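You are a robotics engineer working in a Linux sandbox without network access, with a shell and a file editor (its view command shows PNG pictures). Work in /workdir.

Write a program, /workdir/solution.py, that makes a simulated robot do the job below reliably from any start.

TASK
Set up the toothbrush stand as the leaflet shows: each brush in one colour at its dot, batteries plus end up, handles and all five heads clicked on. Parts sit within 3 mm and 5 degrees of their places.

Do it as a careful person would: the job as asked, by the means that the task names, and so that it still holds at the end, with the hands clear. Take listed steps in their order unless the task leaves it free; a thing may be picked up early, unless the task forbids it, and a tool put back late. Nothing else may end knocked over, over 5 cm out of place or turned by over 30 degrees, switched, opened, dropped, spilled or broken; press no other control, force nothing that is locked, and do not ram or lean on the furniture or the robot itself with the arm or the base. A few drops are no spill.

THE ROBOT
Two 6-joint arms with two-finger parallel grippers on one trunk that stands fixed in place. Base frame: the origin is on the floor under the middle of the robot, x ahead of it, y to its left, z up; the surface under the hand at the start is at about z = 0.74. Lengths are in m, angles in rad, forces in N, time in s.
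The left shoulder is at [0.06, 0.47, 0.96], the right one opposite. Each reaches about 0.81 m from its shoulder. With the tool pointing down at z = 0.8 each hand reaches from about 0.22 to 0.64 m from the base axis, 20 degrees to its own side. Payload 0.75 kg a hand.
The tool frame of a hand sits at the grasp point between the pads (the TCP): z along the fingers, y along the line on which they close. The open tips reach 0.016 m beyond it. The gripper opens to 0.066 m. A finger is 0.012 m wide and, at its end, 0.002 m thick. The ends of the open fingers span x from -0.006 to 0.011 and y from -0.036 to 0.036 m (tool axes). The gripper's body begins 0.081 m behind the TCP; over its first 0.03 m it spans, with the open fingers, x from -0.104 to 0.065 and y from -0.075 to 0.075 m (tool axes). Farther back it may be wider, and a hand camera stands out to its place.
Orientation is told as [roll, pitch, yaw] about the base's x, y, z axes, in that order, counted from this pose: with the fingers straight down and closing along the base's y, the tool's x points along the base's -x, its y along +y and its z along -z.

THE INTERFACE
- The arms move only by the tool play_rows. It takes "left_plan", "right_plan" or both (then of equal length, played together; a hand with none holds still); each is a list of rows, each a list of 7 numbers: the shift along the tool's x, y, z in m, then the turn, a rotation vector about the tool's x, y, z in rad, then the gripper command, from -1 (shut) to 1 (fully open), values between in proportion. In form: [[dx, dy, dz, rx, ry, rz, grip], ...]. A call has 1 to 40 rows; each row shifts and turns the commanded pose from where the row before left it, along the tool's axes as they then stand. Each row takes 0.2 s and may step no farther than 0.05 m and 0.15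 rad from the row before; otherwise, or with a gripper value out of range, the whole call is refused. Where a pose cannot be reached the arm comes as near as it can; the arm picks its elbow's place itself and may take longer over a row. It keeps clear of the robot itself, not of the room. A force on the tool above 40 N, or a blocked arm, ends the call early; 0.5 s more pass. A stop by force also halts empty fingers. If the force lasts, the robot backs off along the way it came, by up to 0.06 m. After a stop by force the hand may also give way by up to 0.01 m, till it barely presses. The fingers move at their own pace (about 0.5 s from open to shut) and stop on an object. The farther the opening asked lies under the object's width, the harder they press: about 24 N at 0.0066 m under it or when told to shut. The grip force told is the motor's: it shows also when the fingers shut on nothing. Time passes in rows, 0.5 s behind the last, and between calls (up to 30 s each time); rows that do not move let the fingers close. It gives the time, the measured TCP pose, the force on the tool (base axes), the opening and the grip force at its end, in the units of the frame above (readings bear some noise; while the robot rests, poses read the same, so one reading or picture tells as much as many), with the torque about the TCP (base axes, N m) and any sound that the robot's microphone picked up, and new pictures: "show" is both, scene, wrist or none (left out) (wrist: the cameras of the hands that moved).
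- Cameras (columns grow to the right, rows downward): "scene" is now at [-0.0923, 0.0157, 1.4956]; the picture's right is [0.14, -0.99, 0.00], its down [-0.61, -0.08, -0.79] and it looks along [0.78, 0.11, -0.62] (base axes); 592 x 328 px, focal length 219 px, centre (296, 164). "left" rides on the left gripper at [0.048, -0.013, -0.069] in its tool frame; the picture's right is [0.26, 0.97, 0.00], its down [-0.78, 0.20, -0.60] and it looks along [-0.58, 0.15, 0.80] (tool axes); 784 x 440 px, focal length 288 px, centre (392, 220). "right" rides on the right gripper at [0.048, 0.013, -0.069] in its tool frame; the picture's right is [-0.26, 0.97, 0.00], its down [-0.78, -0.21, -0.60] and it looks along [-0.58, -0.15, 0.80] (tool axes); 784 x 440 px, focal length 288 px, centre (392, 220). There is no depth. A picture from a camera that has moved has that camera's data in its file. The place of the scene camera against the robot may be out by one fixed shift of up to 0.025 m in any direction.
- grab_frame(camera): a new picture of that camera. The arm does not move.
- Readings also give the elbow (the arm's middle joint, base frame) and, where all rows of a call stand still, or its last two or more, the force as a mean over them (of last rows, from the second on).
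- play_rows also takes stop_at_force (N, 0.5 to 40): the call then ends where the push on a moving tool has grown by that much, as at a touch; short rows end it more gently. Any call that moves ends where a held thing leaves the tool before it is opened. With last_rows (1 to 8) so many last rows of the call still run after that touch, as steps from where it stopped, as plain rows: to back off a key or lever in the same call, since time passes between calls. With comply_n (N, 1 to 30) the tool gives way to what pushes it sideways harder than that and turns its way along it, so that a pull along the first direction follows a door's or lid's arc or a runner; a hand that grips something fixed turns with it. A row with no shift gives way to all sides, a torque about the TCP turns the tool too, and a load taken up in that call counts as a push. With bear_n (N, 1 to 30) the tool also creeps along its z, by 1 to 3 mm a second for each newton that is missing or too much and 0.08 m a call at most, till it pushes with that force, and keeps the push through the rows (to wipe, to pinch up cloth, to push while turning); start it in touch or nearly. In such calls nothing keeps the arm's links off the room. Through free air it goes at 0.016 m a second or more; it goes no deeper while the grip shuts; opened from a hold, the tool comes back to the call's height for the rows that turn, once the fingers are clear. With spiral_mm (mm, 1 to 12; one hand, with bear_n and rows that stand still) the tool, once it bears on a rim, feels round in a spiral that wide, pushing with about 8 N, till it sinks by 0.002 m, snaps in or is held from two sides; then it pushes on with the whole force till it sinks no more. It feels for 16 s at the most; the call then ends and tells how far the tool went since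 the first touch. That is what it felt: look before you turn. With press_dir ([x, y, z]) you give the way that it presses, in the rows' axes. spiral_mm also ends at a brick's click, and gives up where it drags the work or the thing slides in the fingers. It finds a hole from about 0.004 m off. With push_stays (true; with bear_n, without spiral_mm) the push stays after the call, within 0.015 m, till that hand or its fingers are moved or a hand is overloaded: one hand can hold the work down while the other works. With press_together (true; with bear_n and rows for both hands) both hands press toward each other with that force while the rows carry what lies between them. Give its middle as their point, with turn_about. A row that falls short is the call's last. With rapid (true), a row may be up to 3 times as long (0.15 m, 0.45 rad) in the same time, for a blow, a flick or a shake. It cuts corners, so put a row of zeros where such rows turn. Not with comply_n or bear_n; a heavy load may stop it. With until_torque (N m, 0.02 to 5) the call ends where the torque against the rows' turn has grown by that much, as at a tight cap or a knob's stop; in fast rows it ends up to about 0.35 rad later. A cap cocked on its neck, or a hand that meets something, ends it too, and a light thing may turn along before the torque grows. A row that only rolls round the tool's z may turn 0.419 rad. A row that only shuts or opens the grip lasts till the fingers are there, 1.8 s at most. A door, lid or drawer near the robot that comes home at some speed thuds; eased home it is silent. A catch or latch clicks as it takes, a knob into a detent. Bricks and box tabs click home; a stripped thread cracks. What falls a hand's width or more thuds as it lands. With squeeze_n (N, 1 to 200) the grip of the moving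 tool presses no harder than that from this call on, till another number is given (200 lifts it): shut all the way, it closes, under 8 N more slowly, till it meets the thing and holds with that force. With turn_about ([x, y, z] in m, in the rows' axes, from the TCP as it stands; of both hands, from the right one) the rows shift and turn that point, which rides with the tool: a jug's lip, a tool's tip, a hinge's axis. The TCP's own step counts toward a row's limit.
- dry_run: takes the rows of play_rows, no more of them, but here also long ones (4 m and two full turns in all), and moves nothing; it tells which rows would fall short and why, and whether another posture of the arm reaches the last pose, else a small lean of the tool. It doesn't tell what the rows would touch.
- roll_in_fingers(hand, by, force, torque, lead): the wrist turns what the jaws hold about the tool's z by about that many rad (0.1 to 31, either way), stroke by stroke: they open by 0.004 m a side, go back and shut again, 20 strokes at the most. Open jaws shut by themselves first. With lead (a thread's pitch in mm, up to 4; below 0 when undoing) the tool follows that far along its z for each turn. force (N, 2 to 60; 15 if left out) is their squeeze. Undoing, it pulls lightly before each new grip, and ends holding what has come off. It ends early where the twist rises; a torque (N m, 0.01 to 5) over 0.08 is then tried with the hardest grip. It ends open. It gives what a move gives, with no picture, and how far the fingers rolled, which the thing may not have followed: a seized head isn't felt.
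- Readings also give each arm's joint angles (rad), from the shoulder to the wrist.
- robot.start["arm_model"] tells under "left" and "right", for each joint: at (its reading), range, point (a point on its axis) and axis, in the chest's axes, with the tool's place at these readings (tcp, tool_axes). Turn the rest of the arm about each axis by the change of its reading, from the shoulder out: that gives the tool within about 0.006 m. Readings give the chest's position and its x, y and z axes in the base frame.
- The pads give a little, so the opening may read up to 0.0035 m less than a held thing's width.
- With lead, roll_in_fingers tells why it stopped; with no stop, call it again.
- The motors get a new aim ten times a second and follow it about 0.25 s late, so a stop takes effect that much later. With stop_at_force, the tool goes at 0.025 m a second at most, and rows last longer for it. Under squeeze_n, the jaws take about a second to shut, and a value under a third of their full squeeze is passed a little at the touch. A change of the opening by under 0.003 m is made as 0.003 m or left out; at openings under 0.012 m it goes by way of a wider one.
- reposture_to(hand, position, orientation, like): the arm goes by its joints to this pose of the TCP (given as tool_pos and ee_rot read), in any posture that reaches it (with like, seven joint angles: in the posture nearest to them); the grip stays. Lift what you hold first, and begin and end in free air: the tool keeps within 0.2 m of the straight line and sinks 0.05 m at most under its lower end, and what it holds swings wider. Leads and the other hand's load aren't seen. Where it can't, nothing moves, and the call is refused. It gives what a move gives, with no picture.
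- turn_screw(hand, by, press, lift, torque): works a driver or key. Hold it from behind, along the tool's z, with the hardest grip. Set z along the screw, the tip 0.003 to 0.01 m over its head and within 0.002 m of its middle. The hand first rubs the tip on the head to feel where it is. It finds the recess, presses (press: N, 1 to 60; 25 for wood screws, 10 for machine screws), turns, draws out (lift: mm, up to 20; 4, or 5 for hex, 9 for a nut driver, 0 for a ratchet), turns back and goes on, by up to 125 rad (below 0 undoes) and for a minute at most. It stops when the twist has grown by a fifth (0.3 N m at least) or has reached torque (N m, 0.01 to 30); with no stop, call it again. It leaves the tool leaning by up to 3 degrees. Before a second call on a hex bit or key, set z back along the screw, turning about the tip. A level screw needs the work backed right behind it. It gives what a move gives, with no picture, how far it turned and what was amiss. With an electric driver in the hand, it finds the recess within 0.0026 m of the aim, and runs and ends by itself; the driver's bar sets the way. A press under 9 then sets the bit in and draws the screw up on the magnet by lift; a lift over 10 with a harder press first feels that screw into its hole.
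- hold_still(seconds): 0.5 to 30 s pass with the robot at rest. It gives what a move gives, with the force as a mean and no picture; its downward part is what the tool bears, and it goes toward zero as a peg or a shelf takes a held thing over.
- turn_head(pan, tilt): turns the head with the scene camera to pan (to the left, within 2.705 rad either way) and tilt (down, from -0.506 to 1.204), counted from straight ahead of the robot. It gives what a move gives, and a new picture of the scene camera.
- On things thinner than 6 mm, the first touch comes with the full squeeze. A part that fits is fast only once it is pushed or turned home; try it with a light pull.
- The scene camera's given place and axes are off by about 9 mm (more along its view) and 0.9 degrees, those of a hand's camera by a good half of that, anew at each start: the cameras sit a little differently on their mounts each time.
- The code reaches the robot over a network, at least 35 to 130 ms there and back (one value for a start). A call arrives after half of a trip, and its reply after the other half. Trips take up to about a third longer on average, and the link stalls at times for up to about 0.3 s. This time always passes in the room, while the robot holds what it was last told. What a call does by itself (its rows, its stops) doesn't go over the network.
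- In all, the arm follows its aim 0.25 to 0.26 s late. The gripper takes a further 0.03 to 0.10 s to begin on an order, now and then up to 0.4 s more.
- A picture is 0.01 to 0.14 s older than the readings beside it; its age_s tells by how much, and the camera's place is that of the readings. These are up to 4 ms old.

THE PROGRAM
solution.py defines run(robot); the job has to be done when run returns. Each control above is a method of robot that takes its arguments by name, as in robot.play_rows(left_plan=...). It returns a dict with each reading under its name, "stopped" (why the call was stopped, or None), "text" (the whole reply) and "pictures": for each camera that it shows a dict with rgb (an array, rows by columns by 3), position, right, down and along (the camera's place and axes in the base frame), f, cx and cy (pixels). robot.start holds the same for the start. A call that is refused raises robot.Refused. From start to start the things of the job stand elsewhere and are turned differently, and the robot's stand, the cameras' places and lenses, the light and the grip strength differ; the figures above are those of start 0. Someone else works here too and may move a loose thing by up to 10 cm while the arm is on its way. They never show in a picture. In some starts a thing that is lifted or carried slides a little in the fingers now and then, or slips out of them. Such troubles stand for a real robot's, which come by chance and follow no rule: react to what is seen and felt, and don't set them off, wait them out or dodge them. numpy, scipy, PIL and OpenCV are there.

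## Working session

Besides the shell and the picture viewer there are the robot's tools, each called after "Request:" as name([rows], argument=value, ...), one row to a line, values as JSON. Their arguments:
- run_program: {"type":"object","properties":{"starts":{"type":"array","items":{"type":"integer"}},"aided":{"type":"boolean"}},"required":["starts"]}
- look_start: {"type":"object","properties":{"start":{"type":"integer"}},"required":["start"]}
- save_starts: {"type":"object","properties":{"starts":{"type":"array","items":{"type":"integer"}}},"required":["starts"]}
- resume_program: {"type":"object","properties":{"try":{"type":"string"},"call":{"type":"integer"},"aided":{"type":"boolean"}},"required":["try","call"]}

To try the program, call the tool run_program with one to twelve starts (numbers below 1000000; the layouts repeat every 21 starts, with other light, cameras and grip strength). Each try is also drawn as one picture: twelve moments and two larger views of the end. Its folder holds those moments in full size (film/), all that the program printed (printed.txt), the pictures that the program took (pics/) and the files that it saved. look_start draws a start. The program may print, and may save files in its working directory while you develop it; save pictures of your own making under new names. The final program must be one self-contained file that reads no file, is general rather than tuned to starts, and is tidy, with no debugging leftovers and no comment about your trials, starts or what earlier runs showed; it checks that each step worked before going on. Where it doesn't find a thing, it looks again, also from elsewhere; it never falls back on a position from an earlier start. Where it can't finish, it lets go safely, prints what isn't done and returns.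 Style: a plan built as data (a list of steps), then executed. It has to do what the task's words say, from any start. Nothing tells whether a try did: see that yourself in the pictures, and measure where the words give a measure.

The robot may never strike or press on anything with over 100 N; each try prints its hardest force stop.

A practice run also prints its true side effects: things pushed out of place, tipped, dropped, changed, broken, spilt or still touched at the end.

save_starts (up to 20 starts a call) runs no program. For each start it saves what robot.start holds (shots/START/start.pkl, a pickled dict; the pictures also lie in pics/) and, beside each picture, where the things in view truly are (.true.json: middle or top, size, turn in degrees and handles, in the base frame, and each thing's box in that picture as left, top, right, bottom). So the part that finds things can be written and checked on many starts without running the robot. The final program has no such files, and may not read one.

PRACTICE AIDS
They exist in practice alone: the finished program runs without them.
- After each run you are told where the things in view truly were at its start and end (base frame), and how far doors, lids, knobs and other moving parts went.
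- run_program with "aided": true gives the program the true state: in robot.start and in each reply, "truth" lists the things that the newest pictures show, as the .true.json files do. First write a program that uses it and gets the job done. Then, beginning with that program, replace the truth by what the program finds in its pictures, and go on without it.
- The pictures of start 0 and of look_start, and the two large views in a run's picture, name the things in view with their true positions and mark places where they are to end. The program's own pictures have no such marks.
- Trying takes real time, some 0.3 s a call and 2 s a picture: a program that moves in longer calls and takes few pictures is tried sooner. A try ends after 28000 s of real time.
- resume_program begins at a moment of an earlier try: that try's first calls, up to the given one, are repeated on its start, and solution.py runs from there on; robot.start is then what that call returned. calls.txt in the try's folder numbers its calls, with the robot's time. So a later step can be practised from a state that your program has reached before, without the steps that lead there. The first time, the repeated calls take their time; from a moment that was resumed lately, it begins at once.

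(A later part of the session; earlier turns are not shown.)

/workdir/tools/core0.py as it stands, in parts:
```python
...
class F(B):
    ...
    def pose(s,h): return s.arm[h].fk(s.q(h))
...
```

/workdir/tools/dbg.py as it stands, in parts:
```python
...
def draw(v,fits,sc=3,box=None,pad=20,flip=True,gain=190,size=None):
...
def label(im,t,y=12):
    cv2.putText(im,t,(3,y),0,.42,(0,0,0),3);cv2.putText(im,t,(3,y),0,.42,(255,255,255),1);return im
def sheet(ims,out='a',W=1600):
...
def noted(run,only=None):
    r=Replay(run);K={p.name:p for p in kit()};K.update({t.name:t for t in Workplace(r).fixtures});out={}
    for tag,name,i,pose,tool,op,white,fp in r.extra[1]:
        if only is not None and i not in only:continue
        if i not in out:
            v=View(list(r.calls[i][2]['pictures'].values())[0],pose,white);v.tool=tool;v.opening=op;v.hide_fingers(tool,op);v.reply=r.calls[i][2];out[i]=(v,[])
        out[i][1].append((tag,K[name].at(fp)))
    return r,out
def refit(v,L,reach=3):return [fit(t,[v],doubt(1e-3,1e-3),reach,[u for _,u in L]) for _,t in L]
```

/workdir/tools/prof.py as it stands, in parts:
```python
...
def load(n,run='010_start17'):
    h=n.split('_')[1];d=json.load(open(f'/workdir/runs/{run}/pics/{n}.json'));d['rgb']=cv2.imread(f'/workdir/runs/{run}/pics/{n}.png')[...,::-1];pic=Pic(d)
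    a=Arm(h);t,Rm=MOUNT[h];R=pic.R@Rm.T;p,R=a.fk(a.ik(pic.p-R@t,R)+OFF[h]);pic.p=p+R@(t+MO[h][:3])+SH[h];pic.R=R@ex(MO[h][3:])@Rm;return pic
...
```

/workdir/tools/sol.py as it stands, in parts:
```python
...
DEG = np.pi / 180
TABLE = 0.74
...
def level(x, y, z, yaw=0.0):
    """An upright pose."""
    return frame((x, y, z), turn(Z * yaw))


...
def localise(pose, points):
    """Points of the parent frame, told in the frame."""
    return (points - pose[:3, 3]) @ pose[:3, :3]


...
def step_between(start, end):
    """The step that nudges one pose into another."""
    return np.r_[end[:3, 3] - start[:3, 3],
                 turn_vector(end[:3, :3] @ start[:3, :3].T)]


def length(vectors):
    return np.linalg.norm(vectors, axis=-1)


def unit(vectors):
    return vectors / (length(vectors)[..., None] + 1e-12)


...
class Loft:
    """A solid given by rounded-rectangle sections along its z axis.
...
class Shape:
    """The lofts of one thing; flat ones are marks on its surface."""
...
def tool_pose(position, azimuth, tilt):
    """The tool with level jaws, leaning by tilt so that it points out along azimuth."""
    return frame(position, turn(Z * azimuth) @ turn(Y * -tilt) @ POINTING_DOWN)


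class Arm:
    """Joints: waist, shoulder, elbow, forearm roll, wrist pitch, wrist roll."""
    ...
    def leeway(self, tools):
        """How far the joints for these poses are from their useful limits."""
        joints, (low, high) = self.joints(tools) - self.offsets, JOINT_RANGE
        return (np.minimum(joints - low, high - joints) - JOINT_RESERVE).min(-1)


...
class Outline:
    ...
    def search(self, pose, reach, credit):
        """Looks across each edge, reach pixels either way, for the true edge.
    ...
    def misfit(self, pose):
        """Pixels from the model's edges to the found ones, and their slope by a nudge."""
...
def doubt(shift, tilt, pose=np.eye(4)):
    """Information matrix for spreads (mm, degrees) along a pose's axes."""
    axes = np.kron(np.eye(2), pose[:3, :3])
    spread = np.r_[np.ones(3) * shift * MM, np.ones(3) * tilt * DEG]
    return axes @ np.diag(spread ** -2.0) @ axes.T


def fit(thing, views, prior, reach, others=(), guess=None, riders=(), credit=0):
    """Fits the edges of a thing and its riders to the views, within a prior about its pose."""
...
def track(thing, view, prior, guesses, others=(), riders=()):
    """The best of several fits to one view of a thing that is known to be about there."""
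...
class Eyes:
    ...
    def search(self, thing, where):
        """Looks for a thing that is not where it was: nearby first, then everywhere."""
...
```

Request:
run_program(starts=[0])

```text
start 0: the program ran to its end; ended at 11 s after 240 calls; force stops 0; side effects: none; picture: runs/020_start0/film.png
truly, at the start (base frame, m): toothbrush stand middle [0.578, -0.061, 0.759], turned -89.0 degrees; blue battery case middle [0.443, 0.003, 0.762], turned -178.0 degrees; battery middle [0.528, 0.441, 0.765], turned 96.0 degrees; blue marker ring middle [0.397, -0.451, 0.764], turned 83.0 degrees; pink battery case middle [0.42, 0.117, 0.762], turned 39.0 degrees; battery middle [0.379, 0.188, 0.765], turned -35.0 degrees; pink marker ring middle [0.411, -0.34, 0.764], turned 83.0 degrees; green battery case middle [0.42, 0.18, 0.762], turned 6.0 degrees; battery middle [0.377, 0.35, 0.765], turned -138.0 degrees; green marker ring middle [0.404, -0.396, 0.764], turned 83.0 degrees; dust hood middle [0.684, -0.254, 0.782], turned 73.0 degrees; rinsing cup middle [0.428, -0.13, 0.781], turned -119.0 degrees; toothpaste tube middle [0.653, -0.434, 0.801], turned -97.0 degrees; blue brush handle middle [0.664, 0.204, 0.8], turned -85.0 degrees; pink brush handle middle [0.654, 0.315, 0.8], turned -85.0 degrees; green brush handle middle [0.659, 0.26, 0.8], turned -85.0 degrees
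truly, at the end (base frame, m): toothbrush stand middle [0.578, -0.061, 0.759], turned -89.0 degrees; blue battery case middle [0.443, 0.003, 0.762], turned -178.0 degrees; battery middle [0.528, 0.441, 0.765], turned 96.0 degrees; blue marker ring middle [0.397, -0.451, 0.764], turned 83.0 degrees; pink battery case middle [0.42, 0.117, 0.762], turned 39.0 degrees; battery middle [0.379, 0.188, 0.765], turned -35.0 degrees; pink marker ring middle [0.411, -0.34, 0.764], turned 83.0 degrees; green battery case middle [0.42, 0.18, 0.762], turned 6.0 degrees; battery middle [0.377, 0.35, 0.765], turned -138.0 degrees; green marker ring middle [0.404, -0.396, 0.764], turned 83.0 degrees; dust hood middle [0.684, -0.254, 0.782], turned 73.0 degrees; rinsing cup middle [0.428, -0.13, 0.781], turned -119.0 degrees; toothpaste tube middle [0.653, -0.434, 0.801], turned -97.0 degrees; blue brush handle middle [0.664, 0.204, 0.8], turned -85.0 degrees; pink brush handle middle [0.654, 0.315, 0.8], turned -85.0 degrees; green brush handle middle [0.659, 0.26, 0.8], turned -85.0 degrees
('left', -0.05, 0.76, 0, 0, 'left hand would fall short: row 1, 2, 3, 4, 5, 6, 7, 8, 25, 26, 27, 28, 29, 30, 31, 32, 33, 34 (row 1: joint 2 at its end (1 is at the shoulder); short by 0.08 m and 0.0 rad; no clear posture reaches the last pose from here)')
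('left', -0.05, 0.76, 60, 0, 'left hand would fall short: row 1, 2, 3, 4, 5, 6, 7, 8, 22, 23, 24, 25, 26, 27, 28, 29, 30, 31, 32, 33, 34 (row 1: joint 2 at its end (1 is at the shoulder); short by 0.08 m and 0.279 rad; no clear posture reaches the last pose from here)')
('left', -0.05, 0.76, -60, 0, 'left hand would fall short: row 1, 2, 3, 4, 5, 6, 7, 8, 22, 23, 24, 25, 26, 27, 28, 29, 30, 31, 32, 33, 34 (row 1: joint 2 at its end (1 is at the shoulder); short by 0.08 m and 0.279 rad; no clear posture reaches the last pose from here)')
('left', -0.05, 0.76, 120, 0, 'left hand would fall short: row 1, 2, 3, 4, 5, 6, 7, 8, 9, 10, 11, 12, 13, 14, 15, 16, 17, 18, 19, 20, 21, 22, 23, 24, 25, 26, 27, 28, 29, 30, 31, 32, 33, 34 (row 1: joint 2 at its end (1 is at the shoulder); short by 0.077 m and 0.541 rad; no clear posture reaches the last pose from here)')
```

```bash
cd /workdir; cat > tools/a_.py <<'EOF'
from dbg import *
import re
O=pickle.load(open('/workdir/runs/020_start0/probe.pkl','rb'))
xs=np.arange(0.44,0.10,-0.01)
tab={}
for side,y,z,az,tilt,t in O:
    m=re.search(r'row ([\d, ]+)\(',t);rows=[int(x) for x in m.group(1).replace(',',' ').split()] if m else []
    a=Arm(side);T=np.array([tool_pose((x,y,z),az*DEG,tilt*DEG) for x in xs]);lw=a.leeway(T)
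    bad=[k for k in range(34) if k+1 in rows and lw[k]>0]
    tab.setdefault((side,z,az*a.sign,tilt),[]).append('  -- ' if not (lw>0).any() else f'{xs[bad[0]]:.2f}'+('*' if bad[0]==np.flatnonzero(lw>0)[0] else ' ') if bad else '  ok ')
for k,v in tab.items():
    if k[0]=='left' or k[1]==.76:print(k,*v,sep='\t')
print({re.sub(r'[\d.]+','#',t.split('(',1)[1])[:70] for *_,t in O if '(' in t})
EOF
cd tools; python a_.py
```

```text
('left', 0.76, 0, 0)	  -- 	0.20 	0.19 	0.22 	0.22 
('left', 0.76, 60, 0)	  -- 	0.23 	0.23 	0.23 	0.24 
('left', 0.76, -60, 0)	  -- 	0.23 	0.23 	0.23 	0.23 
('left', 0.76, 120, 0)	  -- 	0.23*	0.20 	0.17 	0.12 
('left', 0.76, -120, 0)	  -- 	0.23 	0.23 	0.23 	0.24 
('left', 0.76, 0, 30)	  -- 	0.26 	0.26 	0.26 	0.26 
('left', 0.76, -45, 30)	0.26 	0.26 	0.26 	0.23*	  -- 
('left', 0.76, -90, 30)	0.24 	0.24 	0.24 	0.24 	0.24 
('left', 0.76, 45, 30)	  -- 	0.19*	0.26 	0.26 	0.26 
('left', 0.76, 90, 30)	  -- 	  -- 	0.24 	0.24 	0.24 
('left', 0.76, -45, 50)	0.28 	0.28 	0.20*	  -- 	  -- 
('left', 0.76, 0, -30)	  -- 	0.18 	0.18 	0.18 	0.18 
('left', 0.86, 0, 0)	  -- 	  ok 	  ok 	  ok 	  ok 
('left', 0.86, 60, 0)	  -- 	  ok 	  ok 	  ok 	  ok 
('left', 0.86, -60, 0)	  -- 	  ok 	  ok 	  ok 	  ok 
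('left', 0.86, 120, 0)	  -- 	0.23*	0.20 	0.17 	0.12 
('left', 0.86, -120, 0)	  -- 	  ok 	  ok 	  ok 	  ok 
('left', 0.86, 0, 30)	  -- 	  ok 	  ok 	  ok 	  ok 
('left', 0.86, -45, 30)	  ok 	  ok 	  ok 	  ok 	  ok 
('left', 0.86, -90, 30)	  ok 	  ok 	  ok 	  ok 	  ok 
('left', 0.86, 45, 30)	  -- 	  ok 	  ok 	  ok 	  ok 
('left', 0.86, 90, 30)	  -- 	  -- 	  ok 	  ok 	  ok 
('left', 0.86, -45, 50)	  ok 	  ok 	  ok 	  ok 	0.44*
('left', 0.86, 0, -30)	  -- 	  ok 	  ok 	  ok 	  ok 
('right', 0.76, 0, 0)	  -- 	0.22 	0.22 	0.22 	0.22 
('right', 0.76, 60, 0)	  -- 	0.23 	0.23 	0.23 	0.24 
('right', 0.76, -60, 0)	  -- 	0.23 	0.23 	0.23 	0.23 
('right', 0.76, 120, 0)	  -- 	0.23*	0.20 	0.17 	0.24 
('right', 0.76, -120, 0)	  -- 	0.23 	0.23 	0.23 	0.24 
('right', 0.76, 0, 30)	  -- 	0.26 	0.26 	0.26 	0.26 
('right', 0.76, -45, 30)	0.26 	0.26 	0.26 	0.23*	  -- 
('right', 0.76, -90, 30)	0.24 	0.24 	0.24 	0.24 	0.24 
('right', 0.76, 45, 30)	  -- 	0.19*	0.26 	0.26 	0.26 
('right', 0.76, 90, 30)	  -- 	  -- 	0.24 	0.24 	0.24 
('right', 0.76, -45, 50)	0.28 	0.28 	0.20*	  -- 	  -- 
('right', 0.76, 0, -30)	  -- 	0.18 	0.18 	0.18 	0.18 
{'row #: the arm would meet the other arm; short by # m and # rad; no cl', "row #: the arm can't take that pose from this posture; short by # m an", 'row #: the arm would meet the other arm; short by # m and # rad; anoth', 'row #: joint # at its end (# is at the shoulder); short by # m and # r', 'row #: the arm is stretched; short by # m and # rad; another posture o', 'row #: the arm is stretched; short by # m and # rad; no clear posture ', "row #: the arm would meet the robot's body; short by # m and # rad; no"}
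```

```bash
cd /workdir; grep -n -A28 "STEP hood" runs/019_start13/printed.txt | cut -c1-170 | head -60; cat tools/t12.py tools/t17.py tools/t20.py
```

```text
585:STEP hood hood hood [('right', 1.3, 48, 40)] call 850 t1364 cpu212
586-  [852]pre hood m0.90/0.90 n91 [0.6 1.9 2.2] [ 0.4 -0.  -1.5]
587-  [858]pre hood m0.74/0.74 n91 [ 0.1 -0.1  0.6] [ 0.7 -0.2 -0.6]
588- at [ 0.54  1.68 -0.14]
589- grip [ 0.7  0.1 -0.8 -0.3  0.2  0. ] 39.4 11.1
590- lift [3.1, -1.0, -4.0] [1.5  1.36 2.65]
591-  [862]held hood m0.72/0.72 n87 [-1.1  0.5 -0.2] [-0.7 -0.7  0.6]
592-  [866]held hood m0.87/0.87 n84 [ 2.3 -0.6  6.3] [ 0.1 -1.7 -0.6]
593-  [866]stand stand m0.00/0.00 n0 [0. 0. 0.] [0. 0. 0.]
594- miss [  2.06  -0.62 -78.32] [-1.5 -0.3 -0.1]
595-  [871]held hood m0.90/0.90 n81 [0.2 0.4 0.1] [-0.3 -0.1  0. ]
596-  [871]stand stand m0.00/0.00 n0 [0. 0. 0.] [0. 0. 0.]
597- miss [  2.85   2.   -70.12] [ 0.4 -0.7 -0.1]
598-   59:61.5(-1) [-1.6 -0.1]   42:38.6(2) [-2.1 -0.5]   26:22.7(1) [-2.6  0.1]   9:10.1(1) [-1.2  1.3]  [876]held hood m0.90/0.90 n81 [ 0.6 -1.  -1.3] [ 0.7  0.7 -0.6]
599-  [876]stand stand m1.00/1.00 n36 [ 1.2 -0.7  0.4] [ 0. -0. -0.]
600- miss [  1.45  -1.03 -10.18] [ 0.5  0.8 -0.3]
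601-   6:4.5(3) [-3.6  0.4]   5:4.4(4) [-3.   0.4]   0N:3.7(6) [-0.7  1.3]    4N:2.0(9) [1.1 1.2] 
602-  [881]held hood m0.92/0.92 n84 [-0.2  0.6 -0.3] [-0.6  0.   0.1]
603-  [881]stand stand m0.97/0.97 n42 [ 0.9 -0.7  0.2] [ 0.  0. -0.]
604- miss [-0.58 -1.96 -2.7 ] [-0.6 -0.6 -0.1]
605-   0N:2.7(-3) [0.9 1.3]    4N:0.6(-2) [ 0.5 -0.5]    4N:-2.1(8) [0.6 2.2]    4N:-2.1(8) [0.7 2.2] 
606-  [887]held hood m0.94/0.94 n85 [-0.2 -0.8 -0.6] [ 0.5  0.3 -0.2]
607-  [887]stand stand m0.98/0.98 n44 [ 0.8 -0.7  0.1] [-0. -0. -0.]
608- miss [-0.88 -1.79  1.13] [ 0.   0.5 -0.1]
609-  [890]stand stand m1.00/1.00 n42 [ 0.7 -0.5  0.1] [ 0.  0. -0.]
610-  [890]base hood m0.99/0.99 n80 [ 0.3  2.9 -2.6] [-0.4 -0.1  0. ]
611-DOUBT
612-  [893]stand stand m0.97/0.98 n89 [ 0.1 -1.  -0.1] [-0.   0.  -0.1]
613-  [893]base hood m0.99/0.99 n78 [ 2.4  2.6 -3.9] [-0.3  0.3 -0. ]
--
617:STEP hood hood hood [('left', 1.2, 48, 40)] call 907 t1460 cpu219
618-  [909]pre hood m0.88/0.88 n101 [-0.1 -1.9 -1. ] [ 0.2  0.3 -2.2]
619-  [915]pre hood m0.70/0.70 n109 [ 1.1 -0.1  0.8] [ 0.2 -0.7  1. ]
620- at [-1.13  0.62 -0.71]
621- grip [ 1.1 -0.8  0.9 -3.  -2.7 -0.2] 39.4 11.4
622- lift [1.9, -1.6, -3.5] [ 0.4  -0.2  -5.32]
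623-  [919]held hood m0.69/0.69 n100 [ 0.9  0.2 -0.6] [ 0.1  0.3 -0.7]
624-  [923]held hood m0.53/0.53 n100 [-1.9 -0.5  2.3] [ 0.1  0.2 -0.1]
625-  [923]stand stand m0.00/0.00 n0 [0. 0. 0.] [0. 0. 0.]
626- miss [  1.96   3.82 -87.23] [-0.  -0.3  0.2]
627-  [926]held hood m0.60/0.60 n105 [ 1.2  0.2 -0.5] [ 0.3 -1.3 -0.1]
628-  [926]stand stand m0.00/0.00 n0 [0. 0. 0.] [0. 0. 0.]
629- miss [  0.13  -0.71 -76.  ] [ 1.5 -0.4  0. ]
630-  [928]held hood m0.65/0.65 n104 [-0.   0.1  0.1] [ 0.1 -0.1  0.3]
631-  [928]stand stand m0.00/0.00 n0 [0. 0. 0.] [0. 0. 0.]
632- miss [ -0.18   0.12 -75.63] [0.1 0.4 0.4]
633-   59:59.8(2) [1.2 0.5]   42:41.9(2) [0.9 1. ]   26:25.5(2) [1.  0.6]   9:8.9(1) [0.4 0.5]  [933]held hood m0.74/0.74 n100 [ 0.1  0.3 -1.5] [-0.6  0.7 -0.6]
634-  [933]stand stand m0.97/0.98 n47 [ 0.9 -0.6 -0.7] [-0. -0. -0.]
635- miss [  0.24  -2.05 -10.5 ] [-0.5 -0.1 -0.9]
636-   8:9.5(2) [ 1.8 -1.3]   5:7.4(3) [ 1.5 -1.9]   0N:7.2(2) [ 1.5 -1.8]    4N:2.5(4) [ 1.3 -0.5]    4N:-0.4(6) [ 1.5 -0.4] 
637-  [939]held hood m0.72/0.72 n99 [-0.   0.1 -0.5] [-0.2  0.4  0. ]
638-  [939]stand stand m0.96/0.98 n50 [ 0.3 -0.3 -0.6] [ 0. -0.  0.]
639- miss [-1.46  0.35  0.18] [-0.4 -0.5 -0.7]
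640-   4N:-1.0(8) [ 1.1 -2.1] 
641-  [942]held hood m0.70/0.70 n98 [ 0.5  0.1 -0.8] [0.2 0.6 0.9]
642-  [942]stand stand m0.97/0.98 n52 [ 0.3 -0.3 -0.2] [ 0. -0.  0.]
643- miss [-1.11  1.45  0.31] [-0.3  0.6  0.5]
644-  [945]stand stand m0.98/0.99 n66 [ 0.3 -0.6 -0.5] [ 0.  -0.1 -0. ]
645-  [945]base hood m0.88/0.88 n104 [ 1.1 -1.8 -2.2] [ 0.3 -0.  -0.1]
--
from dbg import *
import sys
r,N=noted(sys.argv[1],[int(a) for a in sys.argv[2:] if a!='-z']);box=(152,40,632,400) if '-z' not in sys.argv else (272,110,512,350)
sheet([label(draw(N[j][0],refit(*N[j]),box=box,size=(530,530)),str(j)) for j in [int(a) for a in sys.argv[2:] if a!='-z']])
from dbg import *
import sys
r,N=noted(sys.argv[1]);kind=sys.argv[2];lo,hi=map(int,sys.argv[3:5])
for j in N:
    v,L=N[j]
    for a,t in L:
        if t.kind==kind and lo<=j<=hi and (a!='base' or len(L)==2):
            T=[x for x in v.reply.get('truth') or [] if kind in x['name'] and 'board' not in x['name']]
            if not T:continue
            x=min(T,key=lambda x:length(t.middle-x['centre']))
            f=fit(t,[v],doubt(1.5,(1,1,8),t.pose),6,[u for _,u in L],credit=.3)
            print(j,a,'true',x['yaw'],'tilt',x['tilt'],'est-true %.1f'%wrap(yaw_of(t.pose)/DEG-x['yaw'],360),'free-true %.1f'%wrap(yaw_of(f.pose)/DEG-x['yaw'],360),'m%.2f'%f.match,'tilt %.1f'%(np.arccos(t.pose[2,2])/DEG),(t.middle-x['centre'])*1e3)
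from dbg import *
import sys
# pictures of a run without a log, by the printed call index
run=sys.argv[1];F=sorted(glob.glob(f'/workdir/runs/{run}/pics/*.png'),key=lambda f:int(f.split('/')[-1].split('_')[0]))
N=[int(f.split('/')[-1].split('_')[0]) for f in F]
lo,hi=map(int,sys.argv[2:4]);print([n for n in N if lo<=n<=hi])
sheet([label(cv2.resize(cv2.imread(f)[40:400,152:632][::-1,::-1].copy(),None,fx=.83,fy=.83),str(n)) for f,n in zip(F,N) if lo<=n<=hi][:12])
```

```bash
cd /workdir/tools; cat > a_.py <<'EOF'
from dbg import *
r,N=noted('019_start13')
for j in N:
    v,L=N[j]
    if j<850:continue
    T=v.reply.get('truth') or []
    st=[t for t in T if 'stand' in t['name']];h=[t for t in T if 'hood' in t['name']]
    if st and h and any(t.kind=='hood' for a,t in L) and any(t.kind=='stand' for a,t in L):
        S=level(*st[0]['centre'][:2],TABLE,st[0]['yaw']*DEG);E=[t for a,t in L if t.kind=='stand'][0].pose;H=[(a,t) for a,t in L if t.kind=='hood'][-1]
        if H[0]=='base':print(j,H[0],localise(S,np.array(h[0]['centre']))*1e3,h[0]['yaw']-st[0]['yaw'],h[0]['tilt'],'est',localise(E,H[1].middle)*1e3,h[0].get('size'))
EOF
python a_.py; python t12.py 019_start13 887 890 893; python t17.py 019_start13 head 0 850
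```

```text
890 base [72. -1. 64.] 1.0 0 est [71.76  3.23 61.87] [0.04, 0.066, 0.085]
893 base [72. -1. 64.] 1.0 0 est [74.15  2.83 60.62] [0.04, 0.066, 0.085]
896 base [72. -1. 64.] 1.0 0 est [72.22  2.27 60.73] [0.04, 0.066, 0.085]
945 base [72.  0. 64.] -1.0 0 est [72.59 -1.99 62.27] [0.04, 0.066, 0.085]
948 base [72.  0. 64.] -1.0 0 est [71.33 -4.05 59.54] [0.04, 0.066, 0.085]
951 base [72.  0. 64.] -1.0 0 est [72.62 -1.59 60.86] [0.04, 0.066, 0.085]
954 base [72.  0. 64.] -1.0 0 est [73.64 -2.48 61.17] [0.04, 0.066, 0.085]
1042 base [74.  2. 67.] -2.0 5 est [75.62 -2.68 64.7 ] [0.04, 0.066, 0.085]
1045 base [74.  2. 67.] -2.0 5 est [75.06  0.25 64.14] [0.04, 0.066, 0.085]
1048 base [74.  2. 67.] -2.0 5 est [74.04  1.72 64.67] [0.04, 0.066, 0.085]
1051 base [74.  2. 67.] -2.0 5 est [75.67 -0.19 64.52] [0.04, 0.066, 0.085]
1100 base [72. -1. 64.] 0.0 0 est [73.09 -3.26 62.51] [0.04, 0.066, 0.085]
1103 base [72. -1. 64.] 0.0 0 est [72.28 -3.06 60.73] [0.04, 0.066, 0.085]
1106 base [72. -1. 64.] 0.0 0 est [72.6  -2.58 60.59] [0.04, 0.066, 0.085]
1109 base [72. -1. 64.] 0.0 0 est [74.84 -4.18 60.67] [0.04, 0.066, 0.085]
1153 base [72.  0. 64.] -1.0 0 est [72.48 -2.76 62.15] [0.04, 0.066, 0.085]
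1156 base [72.  0. 64.] -1.0 0 est [71.36 -4.13 59.44] [0.04, 0.066, 0.085]
1159 base [72.  0. 64.] -1.0 0 est [72.69 -1.67 60.87] [0.04, 0.066, 0.085]
1162 base [72.  0. 64.] -1.0 0 est [73.35 -2.15 61.46] [0.04, 0.066, 0.085]
1219 base [72.  0. 64.] -1.0 0 est [72.64 -2.14 62.3 ] [0.04, 0.066, 0.085]
1222 base [72.  0. 64.] -1.0 0 est [71.39 -4.09 59.62] [0.04, 0.066, 0.085]
1225 base [72.  0. 64.] -1.0 0 est [72.76 -1.61 60.85] [0.04, 0.066, 0.085]
1228 base [72.  0. 64.] -1.0 0 est [73.62 -2.43 61.24] [0.04, 0.066, 0.085]
664 pre true -60.0 tilt 0 est-true 0.2 free-true -3.1 m0.72 tilt 0.7 [  55.96 -101.24    1.14]
669 pre true -60.0 tilt 0 est-true 0.2 free-true 3.6 m0.55 tilt 0.9 [ 35.69 -67.31   1.46]
673 held true -60.0 tilt 0 est-true -2.7 free-true -4.0 m0.55 tilt 1.5 [  54.05 -100.29   39.73]
677 held true 9.0 tilt 2 est-true -6.2 free-true -6.2 m0.58 tilt 1.0 [-4.79  2.92 -0.92]
682 held true 7.0 tilt 2 est-true -6.6 free-true -6.8 m0.56 tilt 0.3 [-4.77  3.3  -0.86]
687 held true 7.0 tilt 1 est-true -6.7 free-true -6.9 m0.57 tilt 0.3 [-4.84  2.5  -0.5 ]
695 held true 7.0 tilt 1 est-true -6.7 free-true -7.2 m0.54 tilt 0.4 [-3.9   2.13 -0.58]
698 base true 7.0 tilt 1 est-true -6.6 free-true -8.8 m0.87 tilt 0.2 [-4.56  2.69 -0.89]
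701 pre true -60.0 tilt 0 est-true 0.4 free-true 5.5 m0.82 tilt 0.4 [-4.97  2.35  0.13]
706 pre true -60.0 tilt 0 est-true 0.4 free-true -0.4 m0.59 tilt 0.8 [-4.98  2.4   0.24]
710 held true -59.0 tilt 0 est-true -0.5 free-true -0.6 m0.59 tilt 1.8 [-5.29  2.4   0.4 ]
713 held true 1.0 tilt 2 est-true -0.3 free-true -0.2 m0.60 tilt 0.2 [-4.75  2.32 -1.72]
715 held true 1.0 tilt 3 est-true -0.6 free-true -0.3 m0.63 tilt 0.9 [-4.08  2.68 -1.32]
718 held true 1.0 tilt 2 est-true -0.5 free-true -0.5 m0.61 tilt 0.3 [-4.56  2.62 -0.95]
722 held true 1.0 tilt 2 est-true -0.5 free-true -0.4 m0.61 tilt 0.6 [-4.22  2.61 -1.39]
732 held true 2.0 tilt 0 est-true -1.1 free-true -0.9 m0.60 tilt 2.4 [-4.78  1.76 -1.04]
735 base true 2.0 tilt 0 est-true -1.6 free-true 1.4 m0.85 tilt 0.8 [-4.91  2.4  -0.85]
738 pre true -60.0 tilt 0 est-true 0.3 free-true 6.2 m0.82 tilt 0.4 [-4.57  2.29  0.4 ]
743 pre true -60.0 tilt 0 est-true 0.3 free-true -0.2 m0.54 tilt 1.0 [-4.13  2.56  0.59]
747 held true -60.0 tilt 1 est-true 0.3 free-true 0.2 m0.59 tilt 2.1 [-5.03  2.64 -0.03]
750 held true 1.0 tilt 2 est-true -0.3 free-true -0.2 m0.59 tilt 0.4 [-4.19  2.51 -0.46]
754 held true 1.0 tilt 2 est-true -0.2 free-true -0.2 m0.59 tilt 0.1 [-4.91  2.28 -0.77]
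757 held true 1.0 tilt 2 est-true -0.6 free-true -0.6 m0.59 tilt 0.4 [-4.49  2.96 -1.03]
761 held true 1.0 tilt 2 est-true -0.3 free-true -0.3 m0.59 tilt 0.3 [-4.09  2.97 -0.79]
772 held true 2.0 tilt 1 est-true -0.5 free-true -0.3 m0.61 tilt 2.5 [-4.01  2.99 -0.51]
775 base true 2.0 tilt 0 est-true -1.5 free-true 2.2 m0.81 tilt 0.8 [-4.67  1.85 -0.47]
778 pre true -60.0 tilt 0 est-true 0.6 free-true 7.4 m0.82 tilt 0.5 [-4.41  2.07  0.73]
783 pre true -60.0 tilt 0 est-true 0.6 free-true -0.7 m0.44 tilt 1.1 [-4.1   2.01  0.71]
787 held true -59.0 tilt 1 est-true 0.3 free-true 0.7 m0.56 tilt 1.7 [-4.56  1.75  0.82]
790 held true 1.0 tilt 1 est-true -0.1 free-true -0.2 m0.55 tilt 1.0 [-4.08  2.48 -0.32]
795 held true 0.0 tilt 2 est-true 0.7 free-true 0.1 m0.50 tilt 0.2 [-4.14  1.64 -0.68]
801 held true 2.0 tilt 2 est-true -1.5 free-true -0.9 m0.45 tilt 0.9 [-3.56  2.55 -0.75]
809 held true 1.0 tilt 0 est-true -0.7 free-true 0.4 m0.44 tilt 1.2 [-4.08  1.9  -0.74]
812 base true 1.0 tilt 0 est-true -0.6 free-true 7.6 m0.71 tilt 0.4 [-4.29  2.69 -0.33]
815 pre true -60.0 tilt 0 est-true 0.2 free-true 6.0 m0.83 tilt 0.6 [-5.24  2.43  0.78]
820 pre true -60.0 tilt 0 est-true 0.2 free-true -0.3 m0.48 tilt 1.0 [-4.88  2.89  0.91]
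824 held true -62.0 tilt 1 est-true 0.3 free-true -0.0 m0.56 tilt 2.0 [-4.55  2.64  0.66]
827 held true 0.0 tilt 2 est-true 0.6 free-true -0.1 m0.52 tilt 0.1 [-3.77  2.18 -0.69]
832 held true -1.0 tilt 2 est-true 1.1 free-true 0.1 m0.55 tilt 0.1 [-3.85  1.66 -0.89]
837 held true -1.0 tilt 2 est-true 1.3 free-true 0.3 m0.55 tilt 0.8 [-3.63  2.89 -0.67]
846 held true -4.0 tilt 2 est-true 2.3 free-true 0.0 m0.46 tilt 0.4 [-3.92  1.82 -0.01]
849 base true -4.0 tilt 2 est-true 4.4 free-true 6.1 m0.71 tilt 0.6 [-2.91  3.76 -1.19]
```

View /workdir/view/a.png

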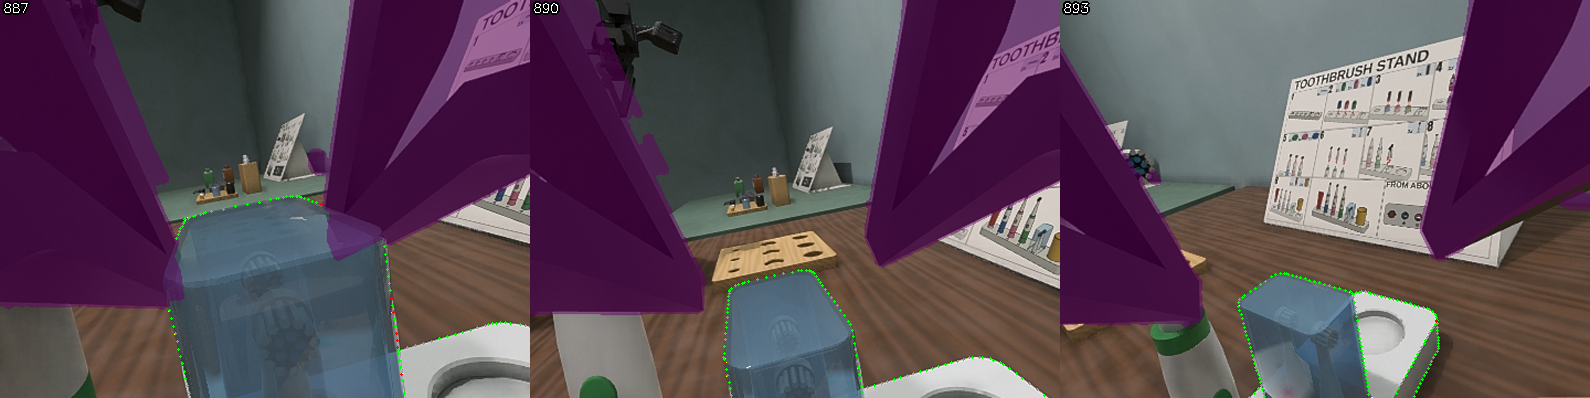

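```bash
cd /workdir/tools; cat > a_.py <<'EOF'
from dbg import *
from scipy.optimize import least_squares
r,N=noted('019_start13')
D=[]
for j in (890,893,896,945,948,951,954,1100,1103,1106,1109):
    v,L=N[j];T=v.reply['truth'];st=[t for t in T if 'stand' in t['name']][0];h=[t for t in T if 'hood' in t['name']][0]
    S=level(*st['centre'][:2],TABLE,st['yaw']*DEG);E=[t for a,t in L if t.kind=='stand'][0];H=[t for a,t in L if t.kind=='hood'][-1]
    f=fit(H,[v],doubt(1e-3,1e-3),3,[E]);o=f.outlines[0]
    D.append((j,v,E,H,localise(S,np.array(h['centre'])),(h['yaw']-st['yaw'])*DEG))
for hx,hy,c,top,ch in [(20,33,7,85,0),(20,33,9,85,0),(20,33,12,85,0),(20,33,9,85,2),(20,33,7,85,3),(19.5,32.5,7,84,0),(20,33,10,84,0)]:
    sh=Shape(Loft([(0,(hx,hy,c),'clear'),(top-ch,(hx,hy,c),'clear')]+([(top,(hx-ch,hy-ch,c-ch),'clear')] if ch else [])))
    R=[];M=[]
    for j,v,E,H,c0,yaw in D:
        t=replace(H,shape=sh,pose=E.pose@level(c0[0],c0[1],.022,yaw))
        f=track(t,v,doubt(2,(.7,.7,2)),[(t.pose,4),(t.pose,8)],[E]);d=step_between(t.pose,f.pose)[:3]*1e3;u=unit(t.middle-v.eye)
        e=np.concatenate([o.misfit(f.pose)[0] for o in f.outlines])
        R.append([d@u,d[2],length(d),f.match,np.sqrt(np.mean(np.minimum(e**2,1)))])
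    print((hx,hy,c,top,ch),np.mean(R,0),np.max(np.abs(R),0)[:3])
r,N=noted('019_start13',[669,673,682,718,795,837])
sheet([label(draw(N[j][0],refit(*N[j]),box=(302,120,482,300),size=(530,530)),str(j)) for j in N])
EOF
python a_.py; grep "STEP head" ../runs/019_start13/printed.txt
```

```text
(20, 33, 7, 85, 0) [ 3.56 -3.04  3.75  0.92  0.46] [4.64 3.99 4.69]
(20, 33, 9, 85, 0) [ 2.05 -2.21  2.49  0.91  0.48] [3.84 2.77 3.86]
(20, 33, 12, 85, 0) [-0.32 -0.88  2.17  0.85  0.59] [2.63 1.78 3.45]
(20, 33, 9, 85, 2) [ 0.96 -0.86  1.25  0.91  0.47] [1.79 1.44 1.87]
(20, 33, 7, 85, 3) [ 2.08 -0.99  2.26  0.89  0.5 ] [3.74 1.62 4.05]
(19.5, 32.5, 7, 84, 0) [ 0.66 -0.76  1.17  0.9   0.46] [1.39 1.32 1.5 ]
(20, 33, 10, 84, 0) [ 0.68 -0.83  1.3   0.91  0.5 ] [2.69 1.44 2.83]
STEP head blue head [('right', 0.6, 32, 12)] call 662 t1067 cpu193
STEP head pink head [('right', 0.7, 40, 12)] call 699 t1130 cpu199
STEP head green head [('right', 0.7, 40, 12)] call 736 t1189 cpu204
STEP head hood head [('right', 3.3, 48, 12)] call 776 t1249 cpu208
STEP head hood head [('right', 1.0, 40, 12)] call 813 t1307 cpu210
```

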